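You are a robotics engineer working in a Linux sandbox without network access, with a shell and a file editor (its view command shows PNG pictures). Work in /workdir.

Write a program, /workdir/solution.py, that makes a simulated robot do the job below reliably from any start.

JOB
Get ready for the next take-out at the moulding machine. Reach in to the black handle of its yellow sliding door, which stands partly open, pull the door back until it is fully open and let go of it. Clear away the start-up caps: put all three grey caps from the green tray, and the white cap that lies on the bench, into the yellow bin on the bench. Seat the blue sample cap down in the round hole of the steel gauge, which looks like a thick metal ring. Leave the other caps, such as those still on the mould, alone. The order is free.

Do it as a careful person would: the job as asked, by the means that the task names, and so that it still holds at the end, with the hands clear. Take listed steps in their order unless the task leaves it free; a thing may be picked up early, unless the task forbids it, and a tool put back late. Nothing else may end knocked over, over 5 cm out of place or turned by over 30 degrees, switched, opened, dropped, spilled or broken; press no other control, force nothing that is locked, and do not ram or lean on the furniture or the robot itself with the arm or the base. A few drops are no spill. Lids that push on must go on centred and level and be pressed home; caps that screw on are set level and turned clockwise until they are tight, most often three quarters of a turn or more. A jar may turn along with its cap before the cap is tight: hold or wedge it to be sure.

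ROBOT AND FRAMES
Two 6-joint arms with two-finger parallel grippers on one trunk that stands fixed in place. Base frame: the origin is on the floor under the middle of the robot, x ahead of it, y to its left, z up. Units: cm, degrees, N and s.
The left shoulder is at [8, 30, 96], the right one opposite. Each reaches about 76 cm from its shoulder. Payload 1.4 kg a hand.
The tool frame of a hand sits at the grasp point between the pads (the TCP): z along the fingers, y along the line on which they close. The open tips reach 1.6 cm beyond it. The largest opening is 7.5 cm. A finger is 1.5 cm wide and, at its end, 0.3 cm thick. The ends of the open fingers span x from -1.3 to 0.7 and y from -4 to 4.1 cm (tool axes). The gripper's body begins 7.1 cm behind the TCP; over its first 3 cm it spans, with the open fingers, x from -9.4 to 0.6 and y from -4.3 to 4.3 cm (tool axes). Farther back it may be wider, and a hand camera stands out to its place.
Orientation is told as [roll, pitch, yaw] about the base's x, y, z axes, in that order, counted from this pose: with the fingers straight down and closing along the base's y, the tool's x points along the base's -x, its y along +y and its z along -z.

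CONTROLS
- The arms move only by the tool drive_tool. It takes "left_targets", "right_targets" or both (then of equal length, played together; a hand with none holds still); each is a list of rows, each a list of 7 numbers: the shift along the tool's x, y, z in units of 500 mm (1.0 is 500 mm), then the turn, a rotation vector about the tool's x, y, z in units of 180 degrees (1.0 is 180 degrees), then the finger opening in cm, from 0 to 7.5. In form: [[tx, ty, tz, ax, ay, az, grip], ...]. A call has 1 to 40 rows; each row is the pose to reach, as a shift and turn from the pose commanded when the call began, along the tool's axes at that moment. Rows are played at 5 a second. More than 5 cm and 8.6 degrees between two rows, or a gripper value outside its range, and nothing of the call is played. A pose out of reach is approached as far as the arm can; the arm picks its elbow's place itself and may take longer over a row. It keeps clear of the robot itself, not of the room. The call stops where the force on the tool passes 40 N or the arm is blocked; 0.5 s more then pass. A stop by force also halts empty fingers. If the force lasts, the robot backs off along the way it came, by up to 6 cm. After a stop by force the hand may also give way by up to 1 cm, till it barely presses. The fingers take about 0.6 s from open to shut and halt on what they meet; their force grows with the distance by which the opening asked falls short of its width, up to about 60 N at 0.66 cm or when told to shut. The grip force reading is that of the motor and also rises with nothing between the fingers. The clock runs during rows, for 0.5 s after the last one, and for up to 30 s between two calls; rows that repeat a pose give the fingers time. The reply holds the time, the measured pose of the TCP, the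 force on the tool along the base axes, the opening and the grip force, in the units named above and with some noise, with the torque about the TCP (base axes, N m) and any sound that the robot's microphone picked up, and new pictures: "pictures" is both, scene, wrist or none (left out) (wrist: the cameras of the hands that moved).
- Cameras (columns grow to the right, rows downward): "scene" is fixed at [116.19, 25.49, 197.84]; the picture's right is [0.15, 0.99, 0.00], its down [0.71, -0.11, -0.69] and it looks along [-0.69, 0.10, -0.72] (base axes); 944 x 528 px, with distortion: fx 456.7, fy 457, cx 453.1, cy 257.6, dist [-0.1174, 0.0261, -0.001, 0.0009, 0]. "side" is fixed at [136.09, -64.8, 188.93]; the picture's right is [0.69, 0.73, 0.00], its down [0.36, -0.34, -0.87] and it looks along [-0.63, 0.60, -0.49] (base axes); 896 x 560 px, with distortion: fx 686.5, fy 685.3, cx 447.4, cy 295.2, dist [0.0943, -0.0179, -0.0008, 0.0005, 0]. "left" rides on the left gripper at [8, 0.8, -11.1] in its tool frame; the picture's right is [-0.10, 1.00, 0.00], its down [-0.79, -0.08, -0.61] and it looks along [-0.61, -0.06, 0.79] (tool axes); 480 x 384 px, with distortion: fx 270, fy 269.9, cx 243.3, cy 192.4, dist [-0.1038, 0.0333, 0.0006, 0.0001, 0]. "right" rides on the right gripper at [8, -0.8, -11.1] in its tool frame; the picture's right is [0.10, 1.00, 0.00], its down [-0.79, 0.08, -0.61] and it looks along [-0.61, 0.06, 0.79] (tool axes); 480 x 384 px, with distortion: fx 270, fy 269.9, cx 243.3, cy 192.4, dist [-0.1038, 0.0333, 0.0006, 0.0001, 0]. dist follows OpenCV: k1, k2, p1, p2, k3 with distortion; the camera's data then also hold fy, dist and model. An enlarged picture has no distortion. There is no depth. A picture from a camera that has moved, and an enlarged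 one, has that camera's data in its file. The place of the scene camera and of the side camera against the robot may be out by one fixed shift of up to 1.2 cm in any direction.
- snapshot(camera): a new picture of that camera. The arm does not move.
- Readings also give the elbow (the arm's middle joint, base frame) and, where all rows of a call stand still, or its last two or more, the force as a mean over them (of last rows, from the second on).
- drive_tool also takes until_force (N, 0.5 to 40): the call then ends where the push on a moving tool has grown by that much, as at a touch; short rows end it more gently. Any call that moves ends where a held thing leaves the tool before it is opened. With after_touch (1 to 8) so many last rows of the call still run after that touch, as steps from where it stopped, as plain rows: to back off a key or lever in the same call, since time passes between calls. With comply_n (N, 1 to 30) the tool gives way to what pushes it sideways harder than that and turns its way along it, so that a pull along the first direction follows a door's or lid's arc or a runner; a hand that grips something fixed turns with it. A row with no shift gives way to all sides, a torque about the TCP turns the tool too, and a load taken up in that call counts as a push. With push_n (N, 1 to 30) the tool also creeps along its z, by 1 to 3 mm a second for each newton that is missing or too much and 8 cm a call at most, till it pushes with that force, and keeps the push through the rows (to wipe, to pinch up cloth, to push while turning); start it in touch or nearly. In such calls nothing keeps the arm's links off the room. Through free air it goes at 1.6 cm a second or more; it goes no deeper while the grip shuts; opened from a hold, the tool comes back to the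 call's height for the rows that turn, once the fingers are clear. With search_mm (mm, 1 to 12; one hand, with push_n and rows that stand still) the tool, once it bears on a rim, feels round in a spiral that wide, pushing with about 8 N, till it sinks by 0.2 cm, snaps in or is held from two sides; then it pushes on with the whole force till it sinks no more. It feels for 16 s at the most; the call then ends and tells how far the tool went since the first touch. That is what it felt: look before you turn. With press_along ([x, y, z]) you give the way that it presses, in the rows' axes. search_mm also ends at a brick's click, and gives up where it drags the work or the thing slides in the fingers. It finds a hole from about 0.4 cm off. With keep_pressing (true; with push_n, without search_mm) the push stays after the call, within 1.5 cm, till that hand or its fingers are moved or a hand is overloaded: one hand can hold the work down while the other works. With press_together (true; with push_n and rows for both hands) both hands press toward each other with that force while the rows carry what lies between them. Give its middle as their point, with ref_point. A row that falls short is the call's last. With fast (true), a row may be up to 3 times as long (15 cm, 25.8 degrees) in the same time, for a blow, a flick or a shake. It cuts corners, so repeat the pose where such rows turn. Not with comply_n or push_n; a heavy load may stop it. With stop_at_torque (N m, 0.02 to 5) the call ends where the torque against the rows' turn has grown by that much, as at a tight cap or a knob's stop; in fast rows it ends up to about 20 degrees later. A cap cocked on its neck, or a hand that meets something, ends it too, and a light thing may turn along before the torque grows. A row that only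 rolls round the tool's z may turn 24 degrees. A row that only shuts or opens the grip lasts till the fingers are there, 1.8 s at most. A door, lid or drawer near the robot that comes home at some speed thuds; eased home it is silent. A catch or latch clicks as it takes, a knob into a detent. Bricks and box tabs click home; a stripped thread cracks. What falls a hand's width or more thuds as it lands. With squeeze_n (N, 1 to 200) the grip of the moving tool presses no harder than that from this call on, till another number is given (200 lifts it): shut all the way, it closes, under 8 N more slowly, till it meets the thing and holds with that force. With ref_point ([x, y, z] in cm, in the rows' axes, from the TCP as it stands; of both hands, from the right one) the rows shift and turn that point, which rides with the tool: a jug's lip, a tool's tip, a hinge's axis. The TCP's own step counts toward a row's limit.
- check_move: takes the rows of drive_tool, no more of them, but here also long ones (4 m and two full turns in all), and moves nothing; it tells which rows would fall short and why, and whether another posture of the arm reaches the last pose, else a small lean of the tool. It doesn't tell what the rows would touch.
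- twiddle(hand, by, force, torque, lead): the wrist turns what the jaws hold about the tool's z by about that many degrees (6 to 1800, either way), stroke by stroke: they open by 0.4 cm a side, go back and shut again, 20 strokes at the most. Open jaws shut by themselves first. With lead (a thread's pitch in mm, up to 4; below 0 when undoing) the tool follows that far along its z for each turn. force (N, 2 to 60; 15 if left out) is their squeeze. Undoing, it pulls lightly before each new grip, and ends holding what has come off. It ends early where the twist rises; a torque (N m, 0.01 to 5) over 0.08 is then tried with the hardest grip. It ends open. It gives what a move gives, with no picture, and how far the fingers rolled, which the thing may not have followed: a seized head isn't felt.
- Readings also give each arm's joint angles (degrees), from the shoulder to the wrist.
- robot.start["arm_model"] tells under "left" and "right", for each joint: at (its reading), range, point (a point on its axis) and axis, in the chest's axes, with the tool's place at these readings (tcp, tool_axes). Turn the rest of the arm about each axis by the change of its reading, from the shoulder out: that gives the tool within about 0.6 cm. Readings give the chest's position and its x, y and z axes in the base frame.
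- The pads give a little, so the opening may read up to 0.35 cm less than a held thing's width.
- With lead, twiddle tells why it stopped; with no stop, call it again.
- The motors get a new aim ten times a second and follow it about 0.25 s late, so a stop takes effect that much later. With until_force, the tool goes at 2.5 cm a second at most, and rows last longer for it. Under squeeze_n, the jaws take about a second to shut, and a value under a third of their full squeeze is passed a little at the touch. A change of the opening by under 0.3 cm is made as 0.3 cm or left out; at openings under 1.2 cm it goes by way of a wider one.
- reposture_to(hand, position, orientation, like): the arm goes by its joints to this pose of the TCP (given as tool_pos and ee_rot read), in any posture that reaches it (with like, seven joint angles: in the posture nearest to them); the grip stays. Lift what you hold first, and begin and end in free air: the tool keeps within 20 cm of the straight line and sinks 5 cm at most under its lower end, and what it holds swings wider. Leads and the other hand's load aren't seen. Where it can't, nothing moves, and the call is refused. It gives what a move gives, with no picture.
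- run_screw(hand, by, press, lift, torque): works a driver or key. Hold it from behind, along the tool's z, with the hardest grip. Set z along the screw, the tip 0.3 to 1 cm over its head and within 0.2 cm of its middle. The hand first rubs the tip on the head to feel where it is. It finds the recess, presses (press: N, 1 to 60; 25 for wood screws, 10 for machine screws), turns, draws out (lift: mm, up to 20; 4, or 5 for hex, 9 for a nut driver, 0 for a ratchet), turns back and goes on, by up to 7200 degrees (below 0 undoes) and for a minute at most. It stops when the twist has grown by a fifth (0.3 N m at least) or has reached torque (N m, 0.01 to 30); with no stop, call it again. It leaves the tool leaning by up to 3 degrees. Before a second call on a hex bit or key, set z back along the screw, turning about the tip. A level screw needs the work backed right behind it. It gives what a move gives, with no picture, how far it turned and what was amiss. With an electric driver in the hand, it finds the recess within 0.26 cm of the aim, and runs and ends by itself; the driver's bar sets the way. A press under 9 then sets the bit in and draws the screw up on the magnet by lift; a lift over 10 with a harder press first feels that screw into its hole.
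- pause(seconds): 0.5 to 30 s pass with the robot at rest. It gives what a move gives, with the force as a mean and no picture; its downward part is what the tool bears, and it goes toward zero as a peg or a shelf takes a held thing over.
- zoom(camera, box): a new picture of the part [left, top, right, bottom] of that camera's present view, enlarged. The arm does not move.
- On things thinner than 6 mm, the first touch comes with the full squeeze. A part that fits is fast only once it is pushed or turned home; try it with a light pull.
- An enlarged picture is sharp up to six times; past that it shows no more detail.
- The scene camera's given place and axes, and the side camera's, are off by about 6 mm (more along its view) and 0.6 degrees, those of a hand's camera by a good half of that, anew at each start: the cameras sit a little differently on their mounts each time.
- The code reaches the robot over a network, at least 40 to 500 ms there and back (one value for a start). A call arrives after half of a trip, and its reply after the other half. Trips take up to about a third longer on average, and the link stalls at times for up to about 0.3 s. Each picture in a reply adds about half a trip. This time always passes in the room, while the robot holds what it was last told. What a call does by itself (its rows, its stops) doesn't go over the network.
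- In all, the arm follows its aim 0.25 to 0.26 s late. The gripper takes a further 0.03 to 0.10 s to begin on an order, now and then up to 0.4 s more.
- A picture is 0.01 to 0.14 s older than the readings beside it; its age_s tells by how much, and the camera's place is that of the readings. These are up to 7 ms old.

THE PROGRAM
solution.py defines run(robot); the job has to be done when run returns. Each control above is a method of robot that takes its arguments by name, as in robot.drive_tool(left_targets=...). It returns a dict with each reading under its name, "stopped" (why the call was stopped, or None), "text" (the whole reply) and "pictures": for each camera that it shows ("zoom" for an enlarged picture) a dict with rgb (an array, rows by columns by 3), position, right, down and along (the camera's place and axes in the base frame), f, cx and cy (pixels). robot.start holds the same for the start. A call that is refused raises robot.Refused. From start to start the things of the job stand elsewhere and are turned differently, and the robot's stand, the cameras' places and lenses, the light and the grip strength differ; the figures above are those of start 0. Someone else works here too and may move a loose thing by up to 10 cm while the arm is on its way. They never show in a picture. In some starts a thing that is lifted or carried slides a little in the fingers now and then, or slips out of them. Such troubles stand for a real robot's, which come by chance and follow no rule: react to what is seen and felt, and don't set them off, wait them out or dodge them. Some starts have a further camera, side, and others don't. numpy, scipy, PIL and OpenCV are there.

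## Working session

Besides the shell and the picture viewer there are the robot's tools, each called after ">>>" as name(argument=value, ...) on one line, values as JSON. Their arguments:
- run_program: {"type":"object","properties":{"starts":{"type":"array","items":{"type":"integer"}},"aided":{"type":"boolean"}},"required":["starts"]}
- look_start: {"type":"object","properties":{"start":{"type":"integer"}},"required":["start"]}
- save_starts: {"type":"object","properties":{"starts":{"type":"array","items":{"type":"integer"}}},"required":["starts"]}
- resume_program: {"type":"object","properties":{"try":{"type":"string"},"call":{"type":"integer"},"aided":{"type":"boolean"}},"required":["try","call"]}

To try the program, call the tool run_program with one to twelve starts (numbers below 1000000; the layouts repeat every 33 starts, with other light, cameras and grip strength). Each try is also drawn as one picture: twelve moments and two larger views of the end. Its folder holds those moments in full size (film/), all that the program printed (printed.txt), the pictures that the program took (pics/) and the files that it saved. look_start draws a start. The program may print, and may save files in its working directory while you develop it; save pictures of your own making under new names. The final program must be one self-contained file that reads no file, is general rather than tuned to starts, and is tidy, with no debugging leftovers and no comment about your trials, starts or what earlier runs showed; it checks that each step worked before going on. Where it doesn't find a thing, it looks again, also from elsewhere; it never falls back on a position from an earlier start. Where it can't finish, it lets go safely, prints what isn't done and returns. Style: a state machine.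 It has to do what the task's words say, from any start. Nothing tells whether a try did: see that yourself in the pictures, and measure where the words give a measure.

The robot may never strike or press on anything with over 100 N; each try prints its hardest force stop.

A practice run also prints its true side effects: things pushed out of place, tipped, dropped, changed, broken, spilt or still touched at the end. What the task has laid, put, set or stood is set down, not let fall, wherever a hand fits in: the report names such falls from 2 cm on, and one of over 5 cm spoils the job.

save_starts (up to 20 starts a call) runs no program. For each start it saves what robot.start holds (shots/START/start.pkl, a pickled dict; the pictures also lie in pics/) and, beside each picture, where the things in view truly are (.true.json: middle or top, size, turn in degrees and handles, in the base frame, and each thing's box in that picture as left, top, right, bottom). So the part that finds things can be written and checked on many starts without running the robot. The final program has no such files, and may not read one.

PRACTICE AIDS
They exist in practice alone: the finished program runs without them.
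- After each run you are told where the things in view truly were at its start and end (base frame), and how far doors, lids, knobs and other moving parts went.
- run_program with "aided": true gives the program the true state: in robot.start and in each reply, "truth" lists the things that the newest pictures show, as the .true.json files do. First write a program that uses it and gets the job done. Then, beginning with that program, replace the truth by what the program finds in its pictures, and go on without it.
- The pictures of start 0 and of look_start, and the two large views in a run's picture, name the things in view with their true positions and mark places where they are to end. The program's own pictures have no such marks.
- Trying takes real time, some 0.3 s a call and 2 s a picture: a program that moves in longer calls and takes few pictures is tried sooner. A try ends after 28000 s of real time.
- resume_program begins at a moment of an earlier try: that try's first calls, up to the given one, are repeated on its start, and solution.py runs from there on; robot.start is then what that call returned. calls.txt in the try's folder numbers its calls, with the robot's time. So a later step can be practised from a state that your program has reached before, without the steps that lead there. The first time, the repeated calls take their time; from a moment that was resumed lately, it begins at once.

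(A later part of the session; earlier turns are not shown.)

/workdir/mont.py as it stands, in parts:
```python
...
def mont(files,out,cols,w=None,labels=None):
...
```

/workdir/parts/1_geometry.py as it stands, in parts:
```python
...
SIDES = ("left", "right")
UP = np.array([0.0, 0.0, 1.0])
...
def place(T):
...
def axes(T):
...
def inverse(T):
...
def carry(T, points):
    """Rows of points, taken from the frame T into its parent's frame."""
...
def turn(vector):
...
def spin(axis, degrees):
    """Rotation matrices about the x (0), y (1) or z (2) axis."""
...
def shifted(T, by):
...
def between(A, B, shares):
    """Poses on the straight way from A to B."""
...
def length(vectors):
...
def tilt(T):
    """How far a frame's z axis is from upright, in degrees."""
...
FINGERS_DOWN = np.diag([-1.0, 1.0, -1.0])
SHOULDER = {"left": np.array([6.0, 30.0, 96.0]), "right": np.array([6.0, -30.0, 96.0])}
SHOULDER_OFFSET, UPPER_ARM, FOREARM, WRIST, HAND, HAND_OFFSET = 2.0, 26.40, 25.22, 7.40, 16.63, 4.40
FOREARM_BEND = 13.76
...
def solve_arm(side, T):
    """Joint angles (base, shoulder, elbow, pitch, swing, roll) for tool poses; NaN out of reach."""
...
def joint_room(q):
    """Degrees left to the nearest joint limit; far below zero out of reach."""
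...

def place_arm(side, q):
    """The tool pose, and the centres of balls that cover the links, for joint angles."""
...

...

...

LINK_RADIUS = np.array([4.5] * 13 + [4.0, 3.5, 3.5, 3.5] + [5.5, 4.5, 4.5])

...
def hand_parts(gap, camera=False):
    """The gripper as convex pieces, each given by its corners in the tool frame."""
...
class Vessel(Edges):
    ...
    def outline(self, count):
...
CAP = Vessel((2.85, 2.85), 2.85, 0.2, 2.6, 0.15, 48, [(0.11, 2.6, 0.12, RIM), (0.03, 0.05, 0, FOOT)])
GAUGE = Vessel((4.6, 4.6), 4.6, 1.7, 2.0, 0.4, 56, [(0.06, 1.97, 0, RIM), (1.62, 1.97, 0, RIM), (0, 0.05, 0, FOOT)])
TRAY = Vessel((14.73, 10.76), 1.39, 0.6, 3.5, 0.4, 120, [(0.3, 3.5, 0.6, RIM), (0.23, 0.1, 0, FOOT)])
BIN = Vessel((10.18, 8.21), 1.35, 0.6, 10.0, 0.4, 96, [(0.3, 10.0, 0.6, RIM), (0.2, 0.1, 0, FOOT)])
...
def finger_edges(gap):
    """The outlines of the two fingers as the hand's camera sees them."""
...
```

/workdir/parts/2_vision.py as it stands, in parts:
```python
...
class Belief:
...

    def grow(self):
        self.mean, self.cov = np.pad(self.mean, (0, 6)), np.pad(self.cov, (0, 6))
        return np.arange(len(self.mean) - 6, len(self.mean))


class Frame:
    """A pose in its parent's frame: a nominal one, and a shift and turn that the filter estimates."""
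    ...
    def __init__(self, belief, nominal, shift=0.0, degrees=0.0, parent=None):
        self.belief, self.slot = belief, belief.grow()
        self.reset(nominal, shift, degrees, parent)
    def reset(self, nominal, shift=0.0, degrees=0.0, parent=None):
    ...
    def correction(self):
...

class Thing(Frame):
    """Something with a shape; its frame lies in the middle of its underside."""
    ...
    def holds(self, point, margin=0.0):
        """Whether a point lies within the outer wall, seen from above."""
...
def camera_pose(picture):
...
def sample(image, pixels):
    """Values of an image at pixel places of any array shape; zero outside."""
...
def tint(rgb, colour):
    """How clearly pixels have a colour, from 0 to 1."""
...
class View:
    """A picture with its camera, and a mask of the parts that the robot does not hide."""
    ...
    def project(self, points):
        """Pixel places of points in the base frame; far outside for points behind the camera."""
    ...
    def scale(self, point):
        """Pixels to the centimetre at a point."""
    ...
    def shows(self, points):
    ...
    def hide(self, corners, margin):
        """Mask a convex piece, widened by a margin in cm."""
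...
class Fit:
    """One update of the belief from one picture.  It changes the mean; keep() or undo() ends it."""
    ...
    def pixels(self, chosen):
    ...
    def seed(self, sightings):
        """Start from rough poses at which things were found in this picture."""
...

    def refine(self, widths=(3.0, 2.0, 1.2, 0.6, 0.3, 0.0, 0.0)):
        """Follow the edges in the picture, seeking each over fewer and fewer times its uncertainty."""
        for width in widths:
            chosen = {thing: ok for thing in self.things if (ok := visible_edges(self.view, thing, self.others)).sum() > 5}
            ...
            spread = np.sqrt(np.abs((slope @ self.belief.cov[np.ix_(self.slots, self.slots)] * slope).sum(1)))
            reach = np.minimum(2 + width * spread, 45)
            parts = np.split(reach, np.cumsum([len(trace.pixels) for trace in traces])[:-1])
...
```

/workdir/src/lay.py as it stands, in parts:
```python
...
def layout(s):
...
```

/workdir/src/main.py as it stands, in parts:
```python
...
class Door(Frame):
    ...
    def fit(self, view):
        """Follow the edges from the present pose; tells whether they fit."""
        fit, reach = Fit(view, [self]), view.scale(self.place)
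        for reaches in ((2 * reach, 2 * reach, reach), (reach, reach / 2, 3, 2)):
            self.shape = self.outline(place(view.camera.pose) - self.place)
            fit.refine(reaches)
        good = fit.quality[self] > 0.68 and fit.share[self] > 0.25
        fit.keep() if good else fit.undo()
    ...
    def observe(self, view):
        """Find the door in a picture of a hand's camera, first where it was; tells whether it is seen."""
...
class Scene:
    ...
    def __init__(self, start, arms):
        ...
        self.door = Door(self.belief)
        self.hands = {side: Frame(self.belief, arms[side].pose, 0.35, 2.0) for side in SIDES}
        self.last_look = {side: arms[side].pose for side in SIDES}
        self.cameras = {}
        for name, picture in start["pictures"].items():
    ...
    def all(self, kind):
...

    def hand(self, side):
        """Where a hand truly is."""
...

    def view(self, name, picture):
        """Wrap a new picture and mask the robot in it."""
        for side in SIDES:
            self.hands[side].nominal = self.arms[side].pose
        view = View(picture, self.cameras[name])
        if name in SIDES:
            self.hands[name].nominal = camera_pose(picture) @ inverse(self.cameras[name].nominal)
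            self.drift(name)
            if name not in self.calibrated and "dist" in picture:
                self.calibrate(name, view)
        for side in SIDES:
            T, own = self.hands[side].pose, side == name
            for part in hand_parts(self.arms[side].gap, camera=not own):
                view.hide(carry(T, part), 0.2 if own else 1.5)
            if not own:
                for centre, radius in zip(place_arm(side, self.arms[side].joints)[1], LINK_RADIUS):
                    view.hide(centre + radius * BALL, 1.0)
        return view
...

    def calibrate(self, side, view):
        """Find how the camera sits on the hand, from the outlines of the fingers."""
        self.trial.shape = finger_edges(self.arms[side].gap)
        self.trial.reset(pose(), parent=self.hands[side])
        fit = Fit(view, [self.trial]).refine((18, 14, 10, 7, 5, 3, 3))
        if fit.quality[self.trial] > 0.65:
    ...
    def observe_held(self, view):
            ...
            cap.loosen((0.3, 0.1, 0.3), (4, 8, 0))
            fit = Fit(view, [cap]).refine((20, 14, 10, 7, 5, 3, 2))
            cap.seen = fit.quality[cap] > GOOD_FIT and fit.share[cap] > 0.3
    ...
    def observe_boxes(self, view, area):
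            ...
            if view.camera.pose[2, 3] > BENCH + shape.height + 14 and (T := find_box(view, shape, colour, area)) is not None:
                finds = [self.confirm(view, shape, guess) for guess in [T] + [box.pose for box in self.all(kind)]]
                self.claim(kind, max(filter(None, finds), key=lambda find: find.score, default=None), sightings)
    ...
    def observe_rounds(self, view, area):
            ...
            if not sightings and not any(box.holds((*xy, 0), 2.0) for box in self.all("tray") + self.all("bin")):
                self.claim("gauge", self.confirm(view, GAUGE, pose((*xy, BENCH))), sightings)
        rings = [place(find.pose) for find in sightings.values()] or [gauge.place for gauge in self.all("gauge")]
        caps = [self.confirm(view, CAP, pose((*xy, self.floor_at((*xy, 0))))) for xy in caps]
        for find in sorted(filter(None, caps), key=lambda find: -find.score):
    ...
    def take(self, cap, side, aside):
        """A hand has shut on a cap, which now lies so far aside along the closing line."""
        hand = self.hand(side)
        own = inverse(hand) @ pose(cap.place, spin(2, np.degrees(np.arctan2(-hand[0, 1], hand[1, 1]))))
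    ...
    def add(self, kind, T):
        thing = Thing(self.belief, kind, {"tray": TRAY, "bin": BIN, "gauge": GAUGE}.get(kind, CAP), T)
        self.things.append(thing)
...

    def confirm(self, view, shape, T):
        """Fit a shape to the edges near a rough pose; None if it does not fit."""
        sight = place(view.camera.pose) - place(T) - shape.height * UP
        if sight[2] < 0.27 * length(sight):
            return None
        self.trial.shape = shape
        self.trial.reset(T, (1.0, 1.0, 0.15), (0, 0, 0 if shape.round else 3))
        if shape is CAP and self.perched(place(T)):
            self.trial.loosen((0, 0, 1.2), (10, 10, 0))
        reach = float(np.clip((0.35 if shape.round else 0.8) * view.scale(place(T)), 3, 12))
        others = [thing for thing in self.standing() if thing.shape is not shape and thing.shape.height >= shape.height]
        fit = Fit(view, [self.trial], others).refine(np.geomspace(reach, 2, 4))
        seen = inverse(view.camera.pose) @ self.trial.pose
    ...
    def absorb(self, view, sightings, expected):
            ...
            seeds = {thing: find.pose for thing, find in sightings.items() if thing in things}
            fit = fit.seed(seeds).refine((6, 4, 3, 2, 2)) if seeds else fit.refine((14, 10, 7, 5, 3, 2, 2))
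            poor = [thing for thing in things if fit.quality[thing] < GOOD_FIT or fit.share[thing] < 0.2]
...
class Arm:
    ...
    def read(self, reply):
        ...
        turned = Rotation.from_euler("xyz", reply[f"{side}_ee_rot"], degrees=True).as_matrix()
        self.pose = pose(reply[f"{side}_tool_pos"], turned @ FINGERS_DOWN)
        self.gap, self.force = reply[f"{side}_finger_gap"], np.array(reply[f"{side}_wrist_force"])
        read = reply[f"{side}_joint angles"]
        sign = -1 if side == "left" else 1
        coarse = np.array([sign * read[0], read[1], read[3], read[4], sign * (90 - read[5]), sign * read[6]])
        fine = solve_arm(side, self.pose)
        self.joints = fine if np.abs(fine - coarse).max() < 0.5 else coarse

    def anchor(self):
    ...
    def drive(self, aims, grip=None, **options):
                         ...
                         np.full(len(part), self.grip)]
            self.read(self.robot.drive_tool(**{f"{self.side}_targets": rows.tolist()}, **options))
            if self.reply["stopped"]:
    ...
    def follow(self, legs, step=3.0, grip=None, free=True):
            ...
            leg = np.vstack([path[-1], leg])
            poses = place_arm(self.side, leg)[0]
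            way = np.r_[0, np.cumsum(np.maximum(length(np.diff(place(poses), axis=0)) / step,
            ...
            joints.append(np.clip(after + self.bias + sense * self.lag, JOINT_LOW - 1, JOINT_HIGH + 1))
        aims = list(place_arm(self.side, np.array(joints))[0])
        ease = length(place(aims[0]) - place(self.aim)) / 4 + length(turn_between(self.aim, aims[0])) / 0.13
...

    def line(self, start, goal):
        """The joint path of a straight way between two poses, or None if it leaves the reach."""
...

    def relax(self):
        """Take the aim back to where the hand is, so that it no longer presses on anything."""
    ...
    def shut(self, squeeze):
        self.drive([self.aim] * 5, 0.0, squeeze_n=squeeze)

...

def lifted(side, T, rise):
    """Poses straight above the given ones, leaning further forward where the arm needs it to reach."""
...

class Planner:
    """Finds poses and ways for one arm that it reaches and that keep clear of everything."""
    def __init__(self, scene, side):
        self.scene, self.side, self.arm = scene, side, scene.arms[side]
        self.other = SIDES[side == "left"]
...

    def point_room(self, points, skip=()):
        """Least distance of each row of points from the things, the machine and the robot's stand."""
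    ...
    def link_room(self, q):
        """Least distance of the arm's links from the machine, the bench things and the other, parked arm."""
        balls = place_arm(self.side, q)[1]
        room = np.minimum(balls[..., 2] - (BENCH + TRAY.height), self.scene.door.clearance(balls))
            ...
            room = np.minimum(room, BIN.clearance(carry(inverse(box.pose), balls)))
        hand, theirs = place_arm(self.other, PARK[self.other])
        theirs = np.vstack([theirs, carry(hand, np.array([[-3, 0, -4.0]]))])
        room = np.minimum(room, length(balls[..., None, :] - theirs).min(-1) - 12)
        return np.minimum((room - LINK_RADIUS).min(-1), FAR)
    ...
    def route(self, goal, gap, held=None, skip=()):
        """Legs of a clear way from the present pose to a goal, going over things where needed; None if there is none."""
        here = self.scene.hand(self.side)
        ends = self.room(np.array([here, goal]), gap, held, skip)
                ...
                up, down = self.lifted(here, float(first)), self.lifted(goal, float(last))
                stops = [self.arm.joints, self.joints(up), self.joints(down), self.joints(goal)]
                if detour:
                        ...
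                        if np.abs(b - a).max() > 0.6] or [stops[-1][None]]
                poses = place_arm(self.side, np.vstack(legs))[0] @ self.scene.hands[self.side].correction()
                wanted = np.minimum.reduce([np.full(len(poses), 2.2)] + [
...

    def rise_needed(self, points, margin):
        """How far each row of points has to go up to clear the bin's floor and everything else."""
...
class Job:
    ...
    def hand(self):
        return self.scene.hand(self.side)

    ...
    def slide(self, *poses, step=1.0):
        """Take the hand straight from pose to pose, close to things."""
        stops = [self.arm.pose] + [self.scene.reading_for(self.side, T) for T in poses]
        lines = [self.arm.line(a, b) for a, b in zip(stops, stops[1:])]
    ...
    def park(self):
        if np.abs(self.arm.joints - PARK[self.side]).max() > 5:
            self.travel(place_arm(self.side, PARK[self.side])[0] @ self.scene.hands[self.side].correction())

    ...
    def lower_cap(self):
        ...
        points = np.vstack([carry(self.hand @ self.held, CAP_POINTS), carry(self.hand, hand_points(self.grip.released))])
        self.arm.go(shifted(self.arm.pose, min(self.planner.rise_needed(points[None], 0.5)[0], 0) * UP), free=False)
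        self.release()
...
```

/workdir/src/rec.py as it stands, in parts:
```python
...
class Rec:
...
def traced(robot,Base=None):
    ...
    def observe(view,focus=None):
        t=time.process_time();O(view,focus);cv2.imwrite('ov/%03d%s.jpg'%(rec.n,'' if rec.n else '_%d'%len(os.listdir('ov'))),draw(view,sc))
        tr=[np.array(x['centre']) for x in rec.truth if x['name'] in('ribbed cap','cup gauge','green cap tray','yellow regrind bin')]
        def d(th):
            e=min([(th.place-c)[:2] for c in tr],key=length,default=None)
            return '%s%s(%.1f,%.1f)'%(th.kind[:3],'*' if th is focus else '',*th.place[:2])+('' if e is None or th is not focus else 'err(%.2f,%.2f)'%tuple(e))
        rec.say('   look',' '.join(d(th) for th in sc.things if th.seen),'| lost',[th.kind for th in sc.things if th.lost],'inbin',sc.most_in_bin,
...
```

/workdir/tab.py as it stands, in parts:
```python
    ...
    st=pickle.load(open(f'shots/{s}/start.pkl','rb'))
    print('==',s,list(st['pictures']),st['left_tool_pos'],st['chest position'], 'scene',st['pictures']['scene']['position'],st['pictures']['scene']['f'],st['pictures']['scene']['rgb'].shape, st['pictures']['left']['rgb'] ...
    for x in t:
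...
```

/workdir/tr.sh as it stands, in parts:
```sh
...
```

```bash
cd /workdir && cp -r parts /tmp/parts_018 && python3 - <<'E'
import re
def sub(f,a,b,n=1):
    s=open(f).read();assert s.count(a)>=1,(f,a);assert n==0 or s.count(a)==n,(f,a,s.count(a));open(f,'w').write(s.replace(a,b))
def cut(f,a,b,new):
    s=open(f).read();i=s.index(a);j=s.index(b,i);open(f,'w').write(s[:i]+new+s[j:])
G,V,D,S,A,P,J=['parts/'+n for n in '1_geometry.py 2_vision.py 3_door.py 4_scene.py 5_arm.py 6_plan.py 7_job.py'.split()]
cut(G,'def place_arm','LINK_RADIUS','''def tool_pose(side, q):
    """The tool pose for joint angles."""
    base, shoulder, elbow, pitch, swing, roll = np.moveaxis(q, -1, 0)
    slopes = np.radians(np.stack([shoulder, shoulder + elbow - FOREARM_BEND, shoulder + elbow + pitch], -1))
    out, up = (part(slopes) @ (UPPER_ARM, FOREARM, WRIST) for part in (np.sin, np.cos))
    plane = spin(2, base)
    R = plane @ spin(1, shoulder + elbow + pitch) @ spin(0, -swing) @ spin(2, roll)
    hinge = SHOULDER[side] + (SHOULDER_OFFSET + out)[..., None] * plane[..., 0] + up[..., None] * UP
    return pose(hinge + HAND * R[..., 2] + HAND_OFFSET * R[..., 0], R)


def link_balls(side, q):
    """The centres of balls that cover the arm's links."""
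    base, shoulder, elbow, pitch = np.moveaxis(q, -1, 0)[:4]
    plane = spin(2, base)

    def along(angle):
        return (plane @ spin(1, angle))[..., 2]

    root = SHOULDER[side] + SHOULDER_OFFSET * plane[..., 0]
    middle = root + UPPER_ARM * along(shoulder)
    knee = middle + 7.5 * along(shoulder + elbow - 55)
    wrist = middle + FOREARM * along(shoulder + elbow - FOREARM_BEND)
    hinge = wrist + WRIST * along(shoulder + elbow + pitch)
    links = ((root, middle, 6), (knee, wrist, 6), (wrist, hinge, 2), (hinge, hinge + 6 * axes(tool_pose(side, q))[..., 2], 3))
    balls = [a + (b - a) * (k + 1) / n for a, b, n in links for k in range(n)]
    return np.stack(balls + [root, knee, hinge - 5 * along(shoulder + elbow + pitch + 90)], -2)


''')
sub(V,'''    def grow(self):
        self.mean, self.cov = np.pad(self.mean, (0, 6)), np.pad(self.cov, (0, 6))
        return np.arange(len(self.mean) - 6, len(self.mean))
''','''    def grow(self, spreads):
        """Add corrections with these standard deviations; gives their slots."""
        slots = len(self.mean) + np.arange(len(spreads))
        self.mean, self.cov = np.pad(self.mean, (0, len(slots))), np.pad(self.cov, (0, len(slots)))
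        self.cov[slots, slots] = np.square(spreads)
        return slots
''')
sub(V,'belief, belief.grow()','belief, belief.grow(np.zeros(6))')
sub(V,'''class Thing(Frame):''','''class Hand(Frame):
    """A hand's true pose.  Each joint stands off its reading by a fixed offset and by some play that comes and goes."""

    OFFSETS = np.array([0.5, 0.7, 0.5, 2.5, 1.3, 1.3])      # usual sizes in degrees
    PLAY = np.array([0.15, 0.15, 0.12, 0.7, 0.55, 0.4])

    def __init__(self, belief, arm):
        super().__init__(belief, pose((0, 0, -0.3)), 0.2, 0.2)
        self.arm, self.side, self.last_look = arm, arm.side, arm.joints
        self.offsets, self.play, self.stand = (belief.grow(spreads) for spreads in (self.OFFSETS, self.PLAY, [0.3] * 3))
        self.lever = place(tool_pose(self.side, arm.joints + np.eye(6))) - place(tool_pose(self.side, arm.joints))

    def errors(self):
        """The joints' errors and the shift of the whole arm, which makes up for the offsets in the home posture."""
        mean = self.belief.mean
        return mean[self.offsets] + mean[self.play], mean[self.stand] - mean[self.offsets] @ self.lever

    def pose_at(self, q):
        """Where the hand is when its joints read q."""
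        turns, shift = self.errors()
        return shifted(tool_pose(self.side, q + turns), shift) @ self.own

    def links_at(self, q):
        turns, shift = self.errors()
        return link_balls(self.side, q + turns) + shift

    def joints_for(self, T):
        """What the joints read when the hand is at T; NaN out of reach."""
        turns, shift = self.errors()
        return solve_arm(self.side, shifted(T @ inverse(self.own), -shift)) - turns

    @property
    def pose(self):
        return self.pose_at(self.arm.joints)

    def slots(self):
        return np.r_[self.slot, self.offsets, self.play, self.stand]

    def drift(self):
        """Let the estimate of the play fade with the joints' way since the last look."""
        kept, belief = np.exp(-0.05 - length(self.arm.joints - self.last_look) / 40), self.belief
        belief.mean[self.play] *= kept
        belief.cov[self.play] *= kept
        belief.cov[:, self.play] *= kept
        belief.cov[self.play, self.play] += self.PLAY ** 2 * (1 - kept ** 2)
        self.last_look = self.arm.joints


class Thing(Frame):''')
sub(V,'''    def refine(self, widths=(3.0, 2.0, 1.2, 0.6, 0.3, 0.0, 0.0)):
        """Follow the edges in the picture, seeking each over fewer and fewer times its uncertainty."""
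        for width in widths:''','''    def refine(self, most=45.0, rounds=7):
        """Follow the edges in the picture, seeking each first as far as it is uncertain, up to so many pixels."""
        for share in np.linspace(1, 0, rounds) ** 2:''')
sub(V,'reach = np.minimum(2 + width * spread, 45)','reach = 2 + share * np.minimum(3 * spread, most)')
sub(D,'''        fit, reach = Fit(view, [self]), view.scale(self.place)
        for reaches in ((2 * reach, 2 * reach, reach), (reach, reach / 2, 3, 2)):
            self.shape = self.outline(place(view.camera.pose) - self.place)
            fit.refine(reaches)
''','''        fit = Fit(view, [self])
        for reach in (2.5, 1.0):
            self.shape = self.outline(place(view.camera.pose) - self.place)
            fit.refine(reach * view.scale(self.place), 4)
''')
sub(S,'''{side: Frame(self.belief, arms[side].pose, 0.35, 2.0) for side in SIDES}
        self.last_look = {side: arms[side].pose for side in SIDES}
''','''{side: Hand(self.belief, arms[side]) for side in SIDES}
''')
cut(S,'    def hand(self, side)','    def calibrate','''    def view(self, name, picture):
        """Wrap a new picture and mask the robot in it."""
        view = View(picture, self.cameras[name])
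        if name in SIDES:
            self.arms[name].note(camera_pose(picture) @ inverse(self.cameras[name].nominal))
            self.hands[name].drift()
            if name not in self.calibrated and "dist" in picture:
                self.calibrate(name, view)
        for side, hand in self.hands.items():
            for part in hand_parts(hand.arm.gap, camera=side != name):
                view.hide(carry(hand.pose, part), 0.2 if side == name else 1.5)
            if side != name:
                for centre, radius in zip(hand.links_at(hand.arm.joints), LINK_RADIUS):
                    view.hide(centre + radius * BALL, 1.0)
        return view

''')
sub(S,'''        self.trial.shape = finger_edges(self.arms[side].gap)
''','''        self.trial.kind, self.trial.shape = "fingers", finger_edges(self.arms[side].gap)
''')
sub(S,'.refine((18, 14, 10, 7, 5, 3, 3))','.refine(18)')
sub(S,'.refine((20, 14, 10, 7, 5, 3, 2))','.refine(20)')
sub(S,'self.hand(side)','self.hands[side].pose',2)
sub(S,'self.confirm(view, shape, guess)','self.confirm(view, kind, guess)')
sub(S,'self.confirm(view, GAUGE, pose','self.confirm(view, "gauge", pose')
sub(S,'self.confirm(view, CAP, pose','self.confirm(view, "plain", pose')
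sub(S,'{"tray": TRAY, "bin": BIN, "gauge": GAUGE}.get(kind, CAP)','SHAPES.get(kind, CAP)')
sub(S,'''BALL = ''','''SHAPES = {"tray": TRAY, "bin": BIN, "gauge": GAUGE}
BALL = ''')
sub(S,'''    def confirm(self, view, shape, T):
        """Fit a shape to the edges near a rough pose; None if it does not fit."""
''','''    def confirm(self, view, kind, T):
        """Fit a thing of this kind to the edges near a rough pose; None if it does not fit."""
        shape = SHAPES.get(kind, CAP)
''')
sub(S,'        self.trial.shape = shape\n','        self.trial.kind, self.trial.shape = kind, shape\n')
sub(S,'reach = float(np.clip((0.35 if shape.round else 0.8) * view.scale(place(T)), 3, 12))','reach = np.clip((0.3 if shape.round else 0.8) * view.scale(place(T)), 1, 12)')
sub(S,'.refine(np.geomspace(reach, 2, 4))','.refine(reach, 4)')
sub(S,'fit.seed(seeds).refine((6, 4, 3, 2, 2)) if seeds else fit.refine((14, 10, 7, 5, 3, 2, 2))','fit.seed(seeds).refine(5, 5) if seeds else fit.refine(25)')
sub(A,'''        self.pose = pose(reply[f"{side}_tool_pos"], turned @ FINGERS_DOWN)
''','')
sub(A,'''        coarse = np.array([sign * read[0], read[1], read[3], read[4], sign * (90 - read[5]), sign * read[6]])
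        fine = solve_arm(side, self.pose)
        self.joints = fine if np.abs(fine - coarse).max() < 0.5 else coarse
''','''        self.joints = np.array([sign * read[0], read[1], read[3], read[4], sign * (90 - read[5]), sign * read[6]])
        self.note(pose(reply[f"{side}_tool_pos"], turned @ FINGERS_DOWN))

    def note(self, T):
        """Take a newly read pose, which tells the joints' angles more finely than their own readings."""
        fine = solve_arm(self.side, T)
        self.pose, self.joints = T, fine if np.abs(fine - self.joints).max() < 1.5 else self.joints
''')
sub(A,'place_arm(self.side, leg)[0]','tool_pose(self.side, leg)')
sub(A,'place_arm(self.side, np.array(joints))[0]','tool_pose(self.side, np.array(joints))')
cut(A,'    def line(self','    def relax','')
cut(P,'def lifted(side','class Planner','')
cut(P,'        self.scene, self.side, self.arm','    def point_room','''        self.scene, self.side, self.hand = scene, side, scene.hands[side]
        self.other, self.joints = SIDES[side == "left"], self.hand.joints_for

    def lifted(self, T, rise):
        """Poses straight above the given ones, leaning further forward where the arm needs it to reach."""
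        outward = (place(T) - SHOULDER[self.side]) * (1, 1, 0)
        hinge = np.cross(outward / length(outward)[..., None], UP)
        tries = np.array([pose(place(T) + np.multiply.outer(rise, UP), turn(hinge * np.radians(extra)) @ axes(T))
                          for extra in (0, 3, 6, 10, 15, 22, 30)])
        room = np.minimum(joint_room(self.joints(tries)), 5)
        return np.take_along_axis(tries, room.argmax(0)[None, ..., None, None], 0)[0]

    def line(self, poses):
        """The joint path of straight ways from the hand through poses; None if it leaves the reach."""
        stops = [self.hand.pose, *poses]
        path = self.joints(np.vstack([between(a, b, np.linspace(0, 1, int(length(place(b) - place(a))) + 3)[1:])
                                      for a, b in zip(stops, stops[1:])]))
        return path if joint_room(path).min() > -1 else None

''')
sub(P,'place_arm(self.side, q)[1]','self.hand.links_at(q)')
sub(P,'''        hand, theirs = place_arm(self.other, PARK[self.other])
        theirs = np.vstack([theirs, carry(hand, np.array([[-3, 0, -4.0]]))])
''','''        theirs = np.vstack([link_balls(self.other, PARK[self.other]),
                            carry(tool_pose(self.other, PARK[self.other]), np.array([[-3, 0, -4.0]]))])
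''')
sub(P,'self.scene.hand(self.side)','self.hand.pose')
sub(P,'[self.arm.joints, self.joints(up)','[self.hand.arm.joints, self.joints(up)')
sub(P,'place_arm(self.side, np.vstack(legs))[0] @ self.scene.hands[self.side].correction()','self.hand.pose_at(np.vstack(legs))')
sub(J,'return self.scene.hand(self.side)','return self.scene.hands[self.side].pose')
cut(J,'        stops = [self.arm.pose] + [self.scene.reading_for','    def rise','''        path = self.planner.line(poses)
        if path is None:
            raise Setback("out of reach")
        if not self.arm.follow([path], step, free=False):
            raise Setback("the arm was stopped close to its goal")

    def settle(self, goal, tolerance, tries=1):
        """Correct the last millimetres to a pose."""
        for _ in range(tries):
            if length(place(goal - self.hand)) > tolerance and (path := self.planner.line([goal])) is not None:
                self.arm.follow([path], 1.0)

''')
sub(J,'place_arm(self.side, PARK[self.side])[0] @ self.scene.hands[self.side].correction()','self.scene.hands[self.side].pose_at(PARK[self.side])')
s=open(J).read();s=re.sub(r'self\.arm\.settle\(self\.scene\.reading_for\(self\.side, ([^)]*)\), ([\d.]+), 1\)',r'self.settle(\1, \2)',s);s=re.sub(r'self\.arm\.settle\(self\.scene\.reading_for\(self\.side, ([^)]*)\), ',r'self.settle(\1, ',s);open(J,'w').write(s)
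sub(J,'self.arm.go(shifted(self.arm.pose, min(self.planner.rise_needed(points[None], 0.5)[0], 0) * UP), free=False)','self.settle(shifted(self.hand, min(self.planner.rise_needed(points[None], 0.5)[0], 0) * UP), 0.3)')
E
python3 build.py; grep -n "place_arm\|reading_for\|\.hand(" src/main.py
cat > src/off.py <<'E'
import sys,pickle,time,types; sys.path.insert(0,'/workdir/src')
import numpy as np,cv2,main
from main import *
from lay import layout
from mont import mont
from rec import draw,angles
np.set_printoptions(precision=2,suppress=True,linewidth=170,sign=' ')
def arms_of(st): return {h:Arm(types.SimpleNamespace(start=st),h) for h in SIDES}
def errors(sc,L):
    true={'tray':[L['tray']],'bin':[L['bin'][:2]],'gauge':[L['gauge']],'blue':[L['blue']],'plain':L['grey']+[L['white']]}
    out=[];E=[]
    for k,P in true.items():
        got=[t.place[:2] for t in sc.all(k)]
        for p in P:
            e=min([g-p for g in got],key=np.linalg.norm,default=np.array([99,99.]))
            if length(e)>3.5: out.append('MISS '+k)
            else:E.append(e)
        out+=['FALSE %s %s'%(k,g) for g in got if min(length(g-np.array(P)))>3.5]
    E=np.array(E) if E else np.zeros((1,2))
    return out,E.mean(0),length(E-E.mean(0)).max()
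def load(run): return pickle.load(open(f'/workdir/runs/{run}/log.pkl','rb'))
def start(s): return pickle.load(open(f'/workdir/shots/{s}/start.pkl','rb'))
def true_scene(s):
    st=start(s);arms=arms_of(st);sc=Scene(st,arms);L=layout(s)
    for h in SIDES: arms[h].joints=PARK[h];arms[h].pose=tool_pose(h,PARK[h])
    sc.door.reset(pose(L['handle']))
    sc.add('tray',pose((*L['tray'],74)));sc.add('bin',pose((*L['bin'][:2],74),spin(2,L['bin'][2])));sc.add('gauge',pose((*L['gauge'],74)))
    sc.add('blue',pose((*L['blue'],74)))
    for c in L['grey']+[L['white']]: sc.add('plain',pose((*c,74)))
    for t in sc.things:t.sightings=3
    return sc
E
cat > /tmp/m1.py <<'E'
import sys;sys.path.insert(0,'/workdir/src')
from off import *
X=[]
for s in range(33):
    st=start(s);sc=Scene(st,arms_of(st))
    for h in SIDES:
        sc.view(h,st['pictures'][h]);c=sc.cameras[h];v=sc.belief.mean[c.slot]
        X.append(np.r_[axes(c.nominal)@v[:3],np.degrees(axes(c.nominal)@v[3:]),h in sc.calibrated])
X=np.array(X);print(X.mean(0),X.std(0))
E
python3 /tmp/m1.py
```

```text
[ 0.03  0.04  0.14 -0.04  0.06  0.    1.  ] [ 0.27  0.18  0.28  0.1   0.06  0.07  0.  ]
```

```bash
cd /workdir && cat >> src/off.py <<'E'
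def replay(run,upto=9999,each=None):
    """feeds the pictures of a recorded run to a new scene; each(n,cam,view,sc,reply) after every look"""
    log=load(run);st=log[0][2];arms=arms_of(st);sc=Scene(st,arms)
    for cam,p in sorted(st['pictures'].items(),key=lambda i:i[0] in SIDES):
        v=sc.view(cam,p);sc.observe(v)
    hs=None
    for n,(name,kw,r) in enumerate(log):
        if n==0: continue
        if n>upto: break
        h=next((s for s in SIDES if s+'_targets' in kw),kw.get('hand'))
        if h and 'left_tool_pos' in r:
            arms[h].read(r);g=arms[h].gap;H=sc.hands[h].pose
            if name=='drive_tool':
                cmd=kw[h+'_targets'][-1][6]
                if sc.held and h==hs and cmd>0:
                    c=sc.let_go(h);b=sc.one('bin')
                    if b and b.holds(c.place) and c.kind=='plain': sc.leave_in_bin(c,c.place)
                elif 'squeeze_n' in kw and H[2,3]<85 and (.1<g<1.4 or 4.8<g<6.2) and not sc.held:
                    c=min([t for t in sc.things if t.shape is CAP and t.kind!='binned'],key=lambda t:length(t.place-place(H))+9*t.lost)
                    a=carry(inverse(H),c.place[None])[0,1];sc.take(c,h,0 if g>3 else 2.75*np.sign(a));hs=h
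        for cam,p in r.get('pictures',{}).items():
            cam=kw['camera'] if cam=='zoom' else cam
            if n==upto: return sc,cam,p,r
            v=sc.view(cam,p)
            if cam in SIDES and sc.hands[cam].pose[2,3]>108 and sc.hands[cam].pose[2,2]>-.55:
                if sc.door.observe(v):
                    for t in sc.things:t.lost|=t.place[1]>sc.door.wall-2
            else:
                sc.observe(v)
                if each: each(n,cam,v,sc,r)
    return sc
NAMES={'tray':'green cap tray','bin':'yellow regrind bin','gauge':'cup gauge'}
def true_of(t,truth): return min([x for x in truth if x['name']==NAMES.get(t.kind,'ribbed cap')],key=lambda x:length(np.array(x['centre'])-t.place),default=None)
E
cat > /tmp/r1.py <<'E'
import sys;sys.path.insert(0,'/workdir/src')
from off import *
import os
for run in sys.argv[1:]:
  os.makedirs('/tmp/ov/'+run,exist_ok=True);f=open('/tmp/ov/%s.txt'%run,'w');t0=time.time()
  def each(n,cam,v,sc,r):
    cv2.imwrite('/tmp/ov/%s/%03d.jpg'%(run,n),draw(v,sc));o=[]
    for t in sc.things:
        if t.seen and (x:=true_of(t,r['truth'])): o.append('%s(%.1f,%.1f)'%(t.kind[:3],*(t.place-x['centre'])[:2]))
    if sc.held and (x:=true_of(sc.held,r['truth'])): o.append('HELD %s %s t%.0f/%.0f'%('y' if sc.held.seen else 'NO',np.round(carry(sc.held.pose,MIDDLE)[0]-x['centre'],1),tilt(sc.held.pose),x['tilt']))
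    print(n,cam[0],' '.join(o),'lost',[t.kind for t in sc.things if t.lost],len(sc.things),file=f,flush=True)
  sc=replay(run,each=each)
  print(run,{h:sc.belief.mean[sc.hands[h].offsets] for h in SIDES},round(time.time()-t0))
E
export OMP_NUM_THREADS=1 OPENBLAS_NUM_THREADS=1; (python3 /tmp/r1.py 017_start1 017_start19 017_start25 & python3 /tmp/r1.py 017_start9 017_start22 017_start28; wait); cut -c1-170 /tmp/ov/017_start1.txt
```

```text
017_start1 {'left': array([ 0.16,  0.64, -0.2 ,  3.82,  0.31, -0.56]), 'right': array([ 0.09,  0.1 ,  0.05,  1.22, -0.06, -0.58])} 47
017_start19 {'left': array([ 0.47,  0.17, -0.14,  3.2 , -1.15,  0.15]), 'right': array([ 0.19, -0.27, -0.14, -3.43,  1.  , -1.22])} 58
017_start25 {'left': array([ 0.37,  0.11, -0.  ,  3.21, -2.46, -0.21]), 'right': array([ 0.57,  0.09,  0.37,  0.3 , -1.69, -1.22])} 41
017_start9 {'left': array([-0.02,  0.5 , -0.26, -0.59,  0.84,  1.66]), 'right': array([ 0.43,  0.17, -0.36,  3.65,  0.16,  1.82])} 59
017_start22 {'left': array([ 0.42,  0.02,  0.03, -0.76, -0.89, -0.07]), 'right': array([-0.17, -0.13, -0.07, -1.73,  0.79,  1.18])} 44
017_start28 {'left': array([ 0.65,  0.49,  0.31, -0.56, -1.86,  0.91]), 'right': array([ 0.34,  0.61, -0.16,  3.49, -1.17, -0.03])} 62
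7 l tra(0.3,-0.1) bin(0.4,0.1) blu(0.4,-0.2) pla(0.3,-0.0) pla(0.4,-0.0) pla(0.3,-0.0) gau(0.3,-0.2) pla(0.4,-0.2) lost [] 9
9 l tra(0.2,-0.1) bin(0.3,0.1) blu(0.3,-0.2) pla(0.3,-0.1) pla(0.3,-0.1) pla(0.2,-0.1) gau(0.3,-0.3) pla(0.4,-0.2) lost [] 9
15 l bin(0.3,0.1) HELD y [ 0.4 -0.1  0. ] t13/14 lost [] 8
17 l bin(0.3,0.1) HELD y [ 0.6 -0.1 -0. ] t30/30 lost [] 8
22 l bin(0.3,0.1) lost [] 9
25 l tra(0.3,-0.1) bin(0.3,0.1) blu(0.3,-0.2) pla(0.4,-0.1) pla(0.2,-0.1) gau(-1.1,-1.1) pla(0.4,-0.2) lost [] 9
27 l tra(0.3,-0.1) pla(0.4,-0.1) pla(0.4,0.2) pla(0.3,-0.1) lost [] 9
34 l bin(0.3,0.1) HELD y [ 0.5 -0.2 -0.1] t16/16 lost [] 8
37 l bin(0.3,0.1) HELD y [ 0.6 -0.3 -0.1] t36/35 lost [] 8
41 l bin(0.1,0.5) lost [] 9
43 l tra(0.3,-0.1) bin(0.1,0.5) blu(0.4,-0.2) pla(0.3,-0.0) gau(-1.0,-1.1) pla(0.4,-0.1) lost [] 9
45 l tra(0.3,-0.1) blu(0.4,-0.2) pla(0.3,-0.1) pla(0.4,-0.2) lost [] 9
51 l bin(0.1,0.4) HELD y [ 0.4  0.  -0.1] t9/8 lost [] 8
53 l bin(0.1,0.4) HELD y [ 0.7 -0.2 -0. ] t11/11 lost [] 8
55 l bin(0.1,0.4) HELD y [ 0.8 -0.2 -0.1] t10/10 lost [] 8
60 l bin(0.2,0.3) lost [] 9
62 l tra(0.3,-0.1) blu(0.4,-0.2) gau(-1.1,-1.1) pla(0.4,-0.2) lost [] 9
66 l tra(0.3,-0.1) blu(0.4,-0.2) gau(-1.1,-1.1) pla(0.4,-0.2) lost [] 9
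69 l tra(0.3,-0.1) blu(0.4,-0.2) gau(-1.1,-1.1) pla(0.4,-0.2) lost [] 9
72 l tra(0.3,-0.1) blu(0.4,-0.2) gau(0.3,-0.3) pla(0.4,-0.2) lost [] 9
75 l tra(0.3,-0.1) blu(0.4,-0.2) gau(0.3,-0.3) pla(0.4,-0.2) lost [] 9
78 l tra(0.3,-0.1) blu(0.4,-0.2) gau(0.3,-0.3) pla(0.4,-0.2) lost [] 9
81 l tra(0.3,-0.1) blu(0.4,-0.2) gau(0.3,-0.3) pla(0.4,-0.2) lost [] 9
84 l tra(0.3,-0.1) blu(0.4,-0.2) gau(0.3,-0.3) pla(0.4,-0.2) lost [] 9
87 l tra(0.3,-0.1) blu(0.4,-0.2) gau(0.3,-0.3) pla(0.4,-0.2) lost [] 9
90 l tra(0.3,-0.1) blu(0.4,-0.2) gau(0.3,-0.3) pla(0.4,-0.2) lost [] 9
92 l tra(0.3,-0.1) blu(0.4,-0.1) gau(0.4,-0.2) pla(0.4,-0.1) lost [] 9
99 l tra(0.3,-0.1) gau(0.4,-0.2) HELD y [ 0.5 -0.1 -0.1] t7/7 lost [] 8
101 l tra(0.3,-0.0) gau(0.4,-0.2) HELD y [ 0.3 -0.1 -0. ] t16/15 lost [] 8
103 l tra(0.3,-0.0) gau(0.4,-0.2) HELD y [ 0.4 -0.1 -0. ] t15/15 lost [] 8
107 l tra(0.3,-0.0) gau(0.4,-0.1) HELD y [ 0.4 -0.1 -0.1] t2/3 lost [] 8
111 l tra(0.3,-0.0) gau(0.4,-0.1) HELD y [ 0.6 -0.   0.1] t5/5 lost [] 8
113 l tra(0.3,-0.0) gau(0.4,-0.1) HELD y [ 0.4 -0.  -0.1] t14/14 lost [] 8
115 l tra(0.3,-0.0) gau(0.4,-0.1) HELD y [ 0.4 -0.1 -0.2] t15/14 lost [] 8
119 l tra(0.3,0.0) gau(0.4,-0.1) HELD y [ 0.6 -0.  -0.1] t3/4 lost [] 8
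123 l tra(0.3,0.0) blu(1.7,0.2) lost ['plain'] 10
125 l gau(-1.1,-0.5) blu(-1.1,-0.4) lost ['plain'] 10
```

```bash
cd /tmp/ov/017_start1 && python3 /workdir/mont.py /tmp/a.png 2 640 025.jpg 119.jpg 123.jpg 125.jpg; cd /workdir; ./tr.sh 017_start1 116 135
```

```text
119 264 look tra gau*(60.5,39.4)err(1.47,0.26)  inbin 1 held True [0.2 0.03 2.36] tilt 2
119 264 blue-gauge [-0.07 -0.05 0.85] tilt 1.9 true [0. 0. 0.4] 4 gauge [59.0, 39.1, 75.0] F [-8.9 -0.8 1.8]
119 264 release left [59.98 39.13 78.83] [24, 15, -1] gap 5.62 cap z 76.50 tilt 2
122 271 check_sample left
123 271 look tra blu  inbin 1
123 271 blue-gauge [1.32 0.07 1.74] tilt 4.8 true [0. 0. 0.1] 0 gauge [59.0, 39.1, 75.0] F [-5.6 -0.6 -1.2]
125 274 look tra gau*(58.7,38.6)err(-0.28,-0.55) blu  inbin 1
125 274 blue-gauge [-0.01 0.01 -0.43] tilt 4.8 true [0. 0. 0.1] 0 gauge [59.0, 39.1, 75.0] F [13.9 2.5 0.9]
125 274 grip_handle left
131 289 pull_door left
```

View /tmp/a.png

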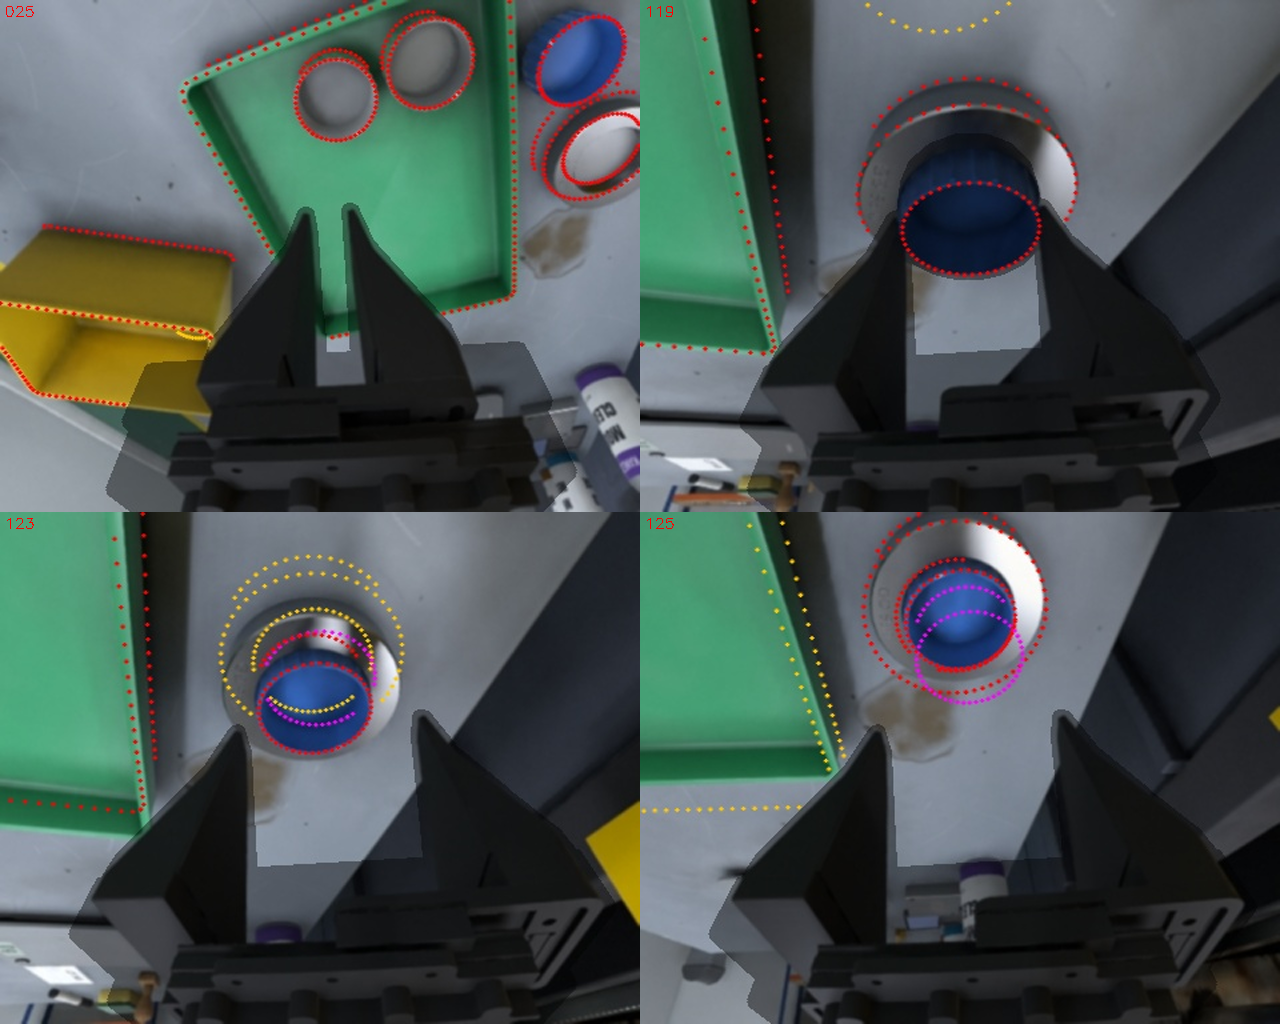

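```bash
cd /workdir && cat > /tmp/r2.py <<'E'
import sys;sys.path.insert(0,'/workdir/src')
from off import *
st=load(sys.argv[1])[0][2];sc=Scene(st,arms_of(st));C=main.cap_colour
def cc(view,T):
    r=C(view,T);points = carry(T, np.vstack([CAP.plan[::2] * share for share in (0.25, 0.55, 0.8)]) + CAP.height * UP)
    rgb = sample(view.image, view.project(points))[view.shows(points)]
    print('   ',place(T),r,len(rgb),rgb.mean(0) if len(rgb) else '',tint(rgb,'blue').mean() if len(rgb) else '');return r
main.cap_colour=cc;F=[]
for cam,p in sorted(st['pictures'].items(),key=lambda i:i[0] in SIDES):
    print(cam);v=sc.view(cam,p);sc.observe(v);print([(t.kind,t.place[:2].round(1).tolist(),t.seen) for t in sc.things if t.shape is CAP])
    im=draw(v,sc,4);u=v.project(np.array([layout(int(sys.argv[1].split('start')[1]))['blue'].tolist()+[75]]) if 0 else np.array([[*layout(int(sys.argv[1].split('start')[1]))['blue'],75]]))[0]*4
    im=np.pad(im,((300,300),(300,300),(0,0)));u=np.clip(u,0,np.array(im.shape[1::-1])-600).astype(int);cv2.imwrite('/tmp/c_%s.png'%cam,im[u[1]:u[1]+600,u[0]:u[0]+600]);F.append('/tmp/c_%s.png'%cam)
import os;os.system('python3 mont.py /tmp/a.png 4 400 '+' '.join(F))
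E
python3 /tmp/r2.py 017_start1
```

```text
scene
    [ 51.87  34.78  74.02] blue 72 [  30.42   63.02  122.89] 1.0
    [ 55.4   25.49  74.42] plain 72 [ 83.55  92.27  98.46] 0.0
    [ 48.94  18.5   74.41] plain 72 [ 78.2   87.59  93.06] 0.0
    [ 41.15 -12.25  73.99] plain 72 [ 169.83  180.34  191.19] 0.0
    [ 41.12 -12.18  74.04] plain 72 [ 169.65  180.18  191.06] 0.0
    [ 48.68  25.08  74.42] plain 72 [ 78.71  87.2   92.49] 0.0
    [ 53.71  34.34  74.  ] blue 72 [  36.14   66.64  122.28] 1.0
[('blue', [51.9, 34.7], True), ('plain', [55.4, 25.4], True), ('plain', [49.4, 18.6], True), ('plain', [41.1, -12.2], True), ('plain', [48.7, 25.0], True)]
side
    [ 40.49 -11.82  74.1 ] plain 72 [ 196.29  204.33  216.06] 0.0
    [ 40.44 -11.73  74.03] plain 72 [ 195.69  203.74  215.49] 0.0
    [ 49.1   19.01  74.41] plain 72 [  93.93  101.68  108.  ] 0.0
    [ 48.98  18.54  74.43] plain 72 [  93.48  101.75  107.8 ] 0.0
    [ 48.94  19.16  74.38] plain 72 [  93.17  101.04  107.16] 0.0
    [ 55.29  25.82  74.42] plain 72 [  93.29  101.3   107.53] 0.0
    [ 55.24  25.9   74.38] plain 72 [  93.02  101.11  107.25] 0.0
    [ 55.26  25.32  74.43] plain 72 [  94.56  102.54  108.91] 0.0
    [ 51.9   34.7   74.06] blue 72 [  37.5    72.69  139.06] 1.0
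    [ 51.83  34.85  73.96] blue 72 [  37.33   72.4   138.79] 1.0
    [ 51.85  34.79  74.01] blue 72 [  37.39   72.5   138.88] 1.0
    [ 60.99  38.05  74.47] plain 72 [ 91.68  88.22  76.6 ] 0.0
    [ 48.74  25.58  74.42] plain 72 [  91.95   99.91  105.52] 0.0
    [ 48.71  25.63  74.38] plain 72 [  91.86   99.88  105.45] 0.0
[('blue', [51.8, 35.1], True), ('plain', [55.2, 25.8], True), ('plain', [49.1, 19.0], True), ('plain', [40.5, -11.7], True), ('plain', [48.5, 25.5], True)]
right
    [ 39.16 -12.1   74.27] plain 72 [ 197.01  202.21  213.49] 0.0
    [ 38.71 -13.4   73.82] plain 72 [ 199.58  204.55  214.87] 0.0
    [ 38.36 -14.23  74.04] plain 72 [ 185.43  190.86  201.63] 0.0
[('blue', [50.8, 34.9], False), ('plain', [54.3, 25.7], False), ('plain', [48.1, 18.9], False), ('plain', [39.3, -11.9], True), ('plain', [47.5, 25.3], False)]
left
    [ 47.53  19.05  74.4 ] plain 36 [ 90.02  92.97  95.15] 0.0
    [ 50.18  35.37  74.04] blue 55 [  37.3    73.12  136.72] 1.0
    [ 47.29  25.61  74.46] plain 72 [  95.74   99.27  102.16] 0.0
    [ 47.34  19.55  74.41] plain 31 [  95.33   99.16  101.81] 0.0
    [ 47.23  25.18  74.41] plain 69 [ 94.09  97.54  99.94] 0.0
    [ 53.86  25.75  74.35] plain 72 [ 92.92  96.5   99.43] 0.0
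    [ 46.63  26.22  74.42] plain 72 [  95.54  102.93  103.43] 0.0
    [ 46.22  25.75  74.39] plain 72 [  94.56  102.73  102.16] 0.0
    [ 48.24  35.12  73.97] blue 55 [  46.31   80.65  140.55] 0.92837596
    [ 52.95  25.62  74.42] plain 72 [ 91.61  97.69  98.72] 0.0
    [ 45.23  26.62  74.39] plain 72 [ 79.1   98.86  90.51] 0.0
[('blue', [50.3, 35.3], True), ('plain', [53.8, 25.9], True), ('plain', [47.6, 19.1], True), ('plain', [39.0, -11.7], False), ('plain', [47.2, 25.6], True)]
```

```bash
cd /workdir && cat > /tmp/r3.py <<'E'
import sys;sys.path.insert(0,'/workdir/src')
from off import *
def each(n,cam,v,sc,r): print(n,[(t.kind,t.place[:2].round(1).tolist(),t.sightings,'L'*t.lost+'s'*t.seen) for t in sc.things]) if n in eval(sys.argv[2]) else None
replay(sys.argv[1],max(eval(sys.argv[2]))+1,each)
E
python3 /tmp/r3.py 017_start1 "[7,92,119,123]"
```

```text
Traceback (most recent call last):
  File "/tmp/r3.py", line 4, in <module>
    replay(sys.argv[1],max(eval(sys.argv[2]))+1,each)
    ~~~~~~^^^^^^^^^^^^^^^^^^^^^^^^^^^^^^^^^^^^^^^^^^^
  File "/workdir/src/off.py", line 61, in replay
    if each: each(n,cam,v,sc,r)
             ~~~~^^^^^^^^^^^^^^
  File "/tmp/r3.py", line 3, in each
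    def each(n,cam,v,sc,r): print(n,[(t.kind,t.place[:2].round(1).tolist(),t.sightings,'L'*t.lost+'s'*t.seen) for t in sc.things]) if n in eval(sys.argv[2]) else None
                                                                                       ~~~^~~~~~~
TypeError: can't multiply sequence by non-int of type 'numpy.bool'
```

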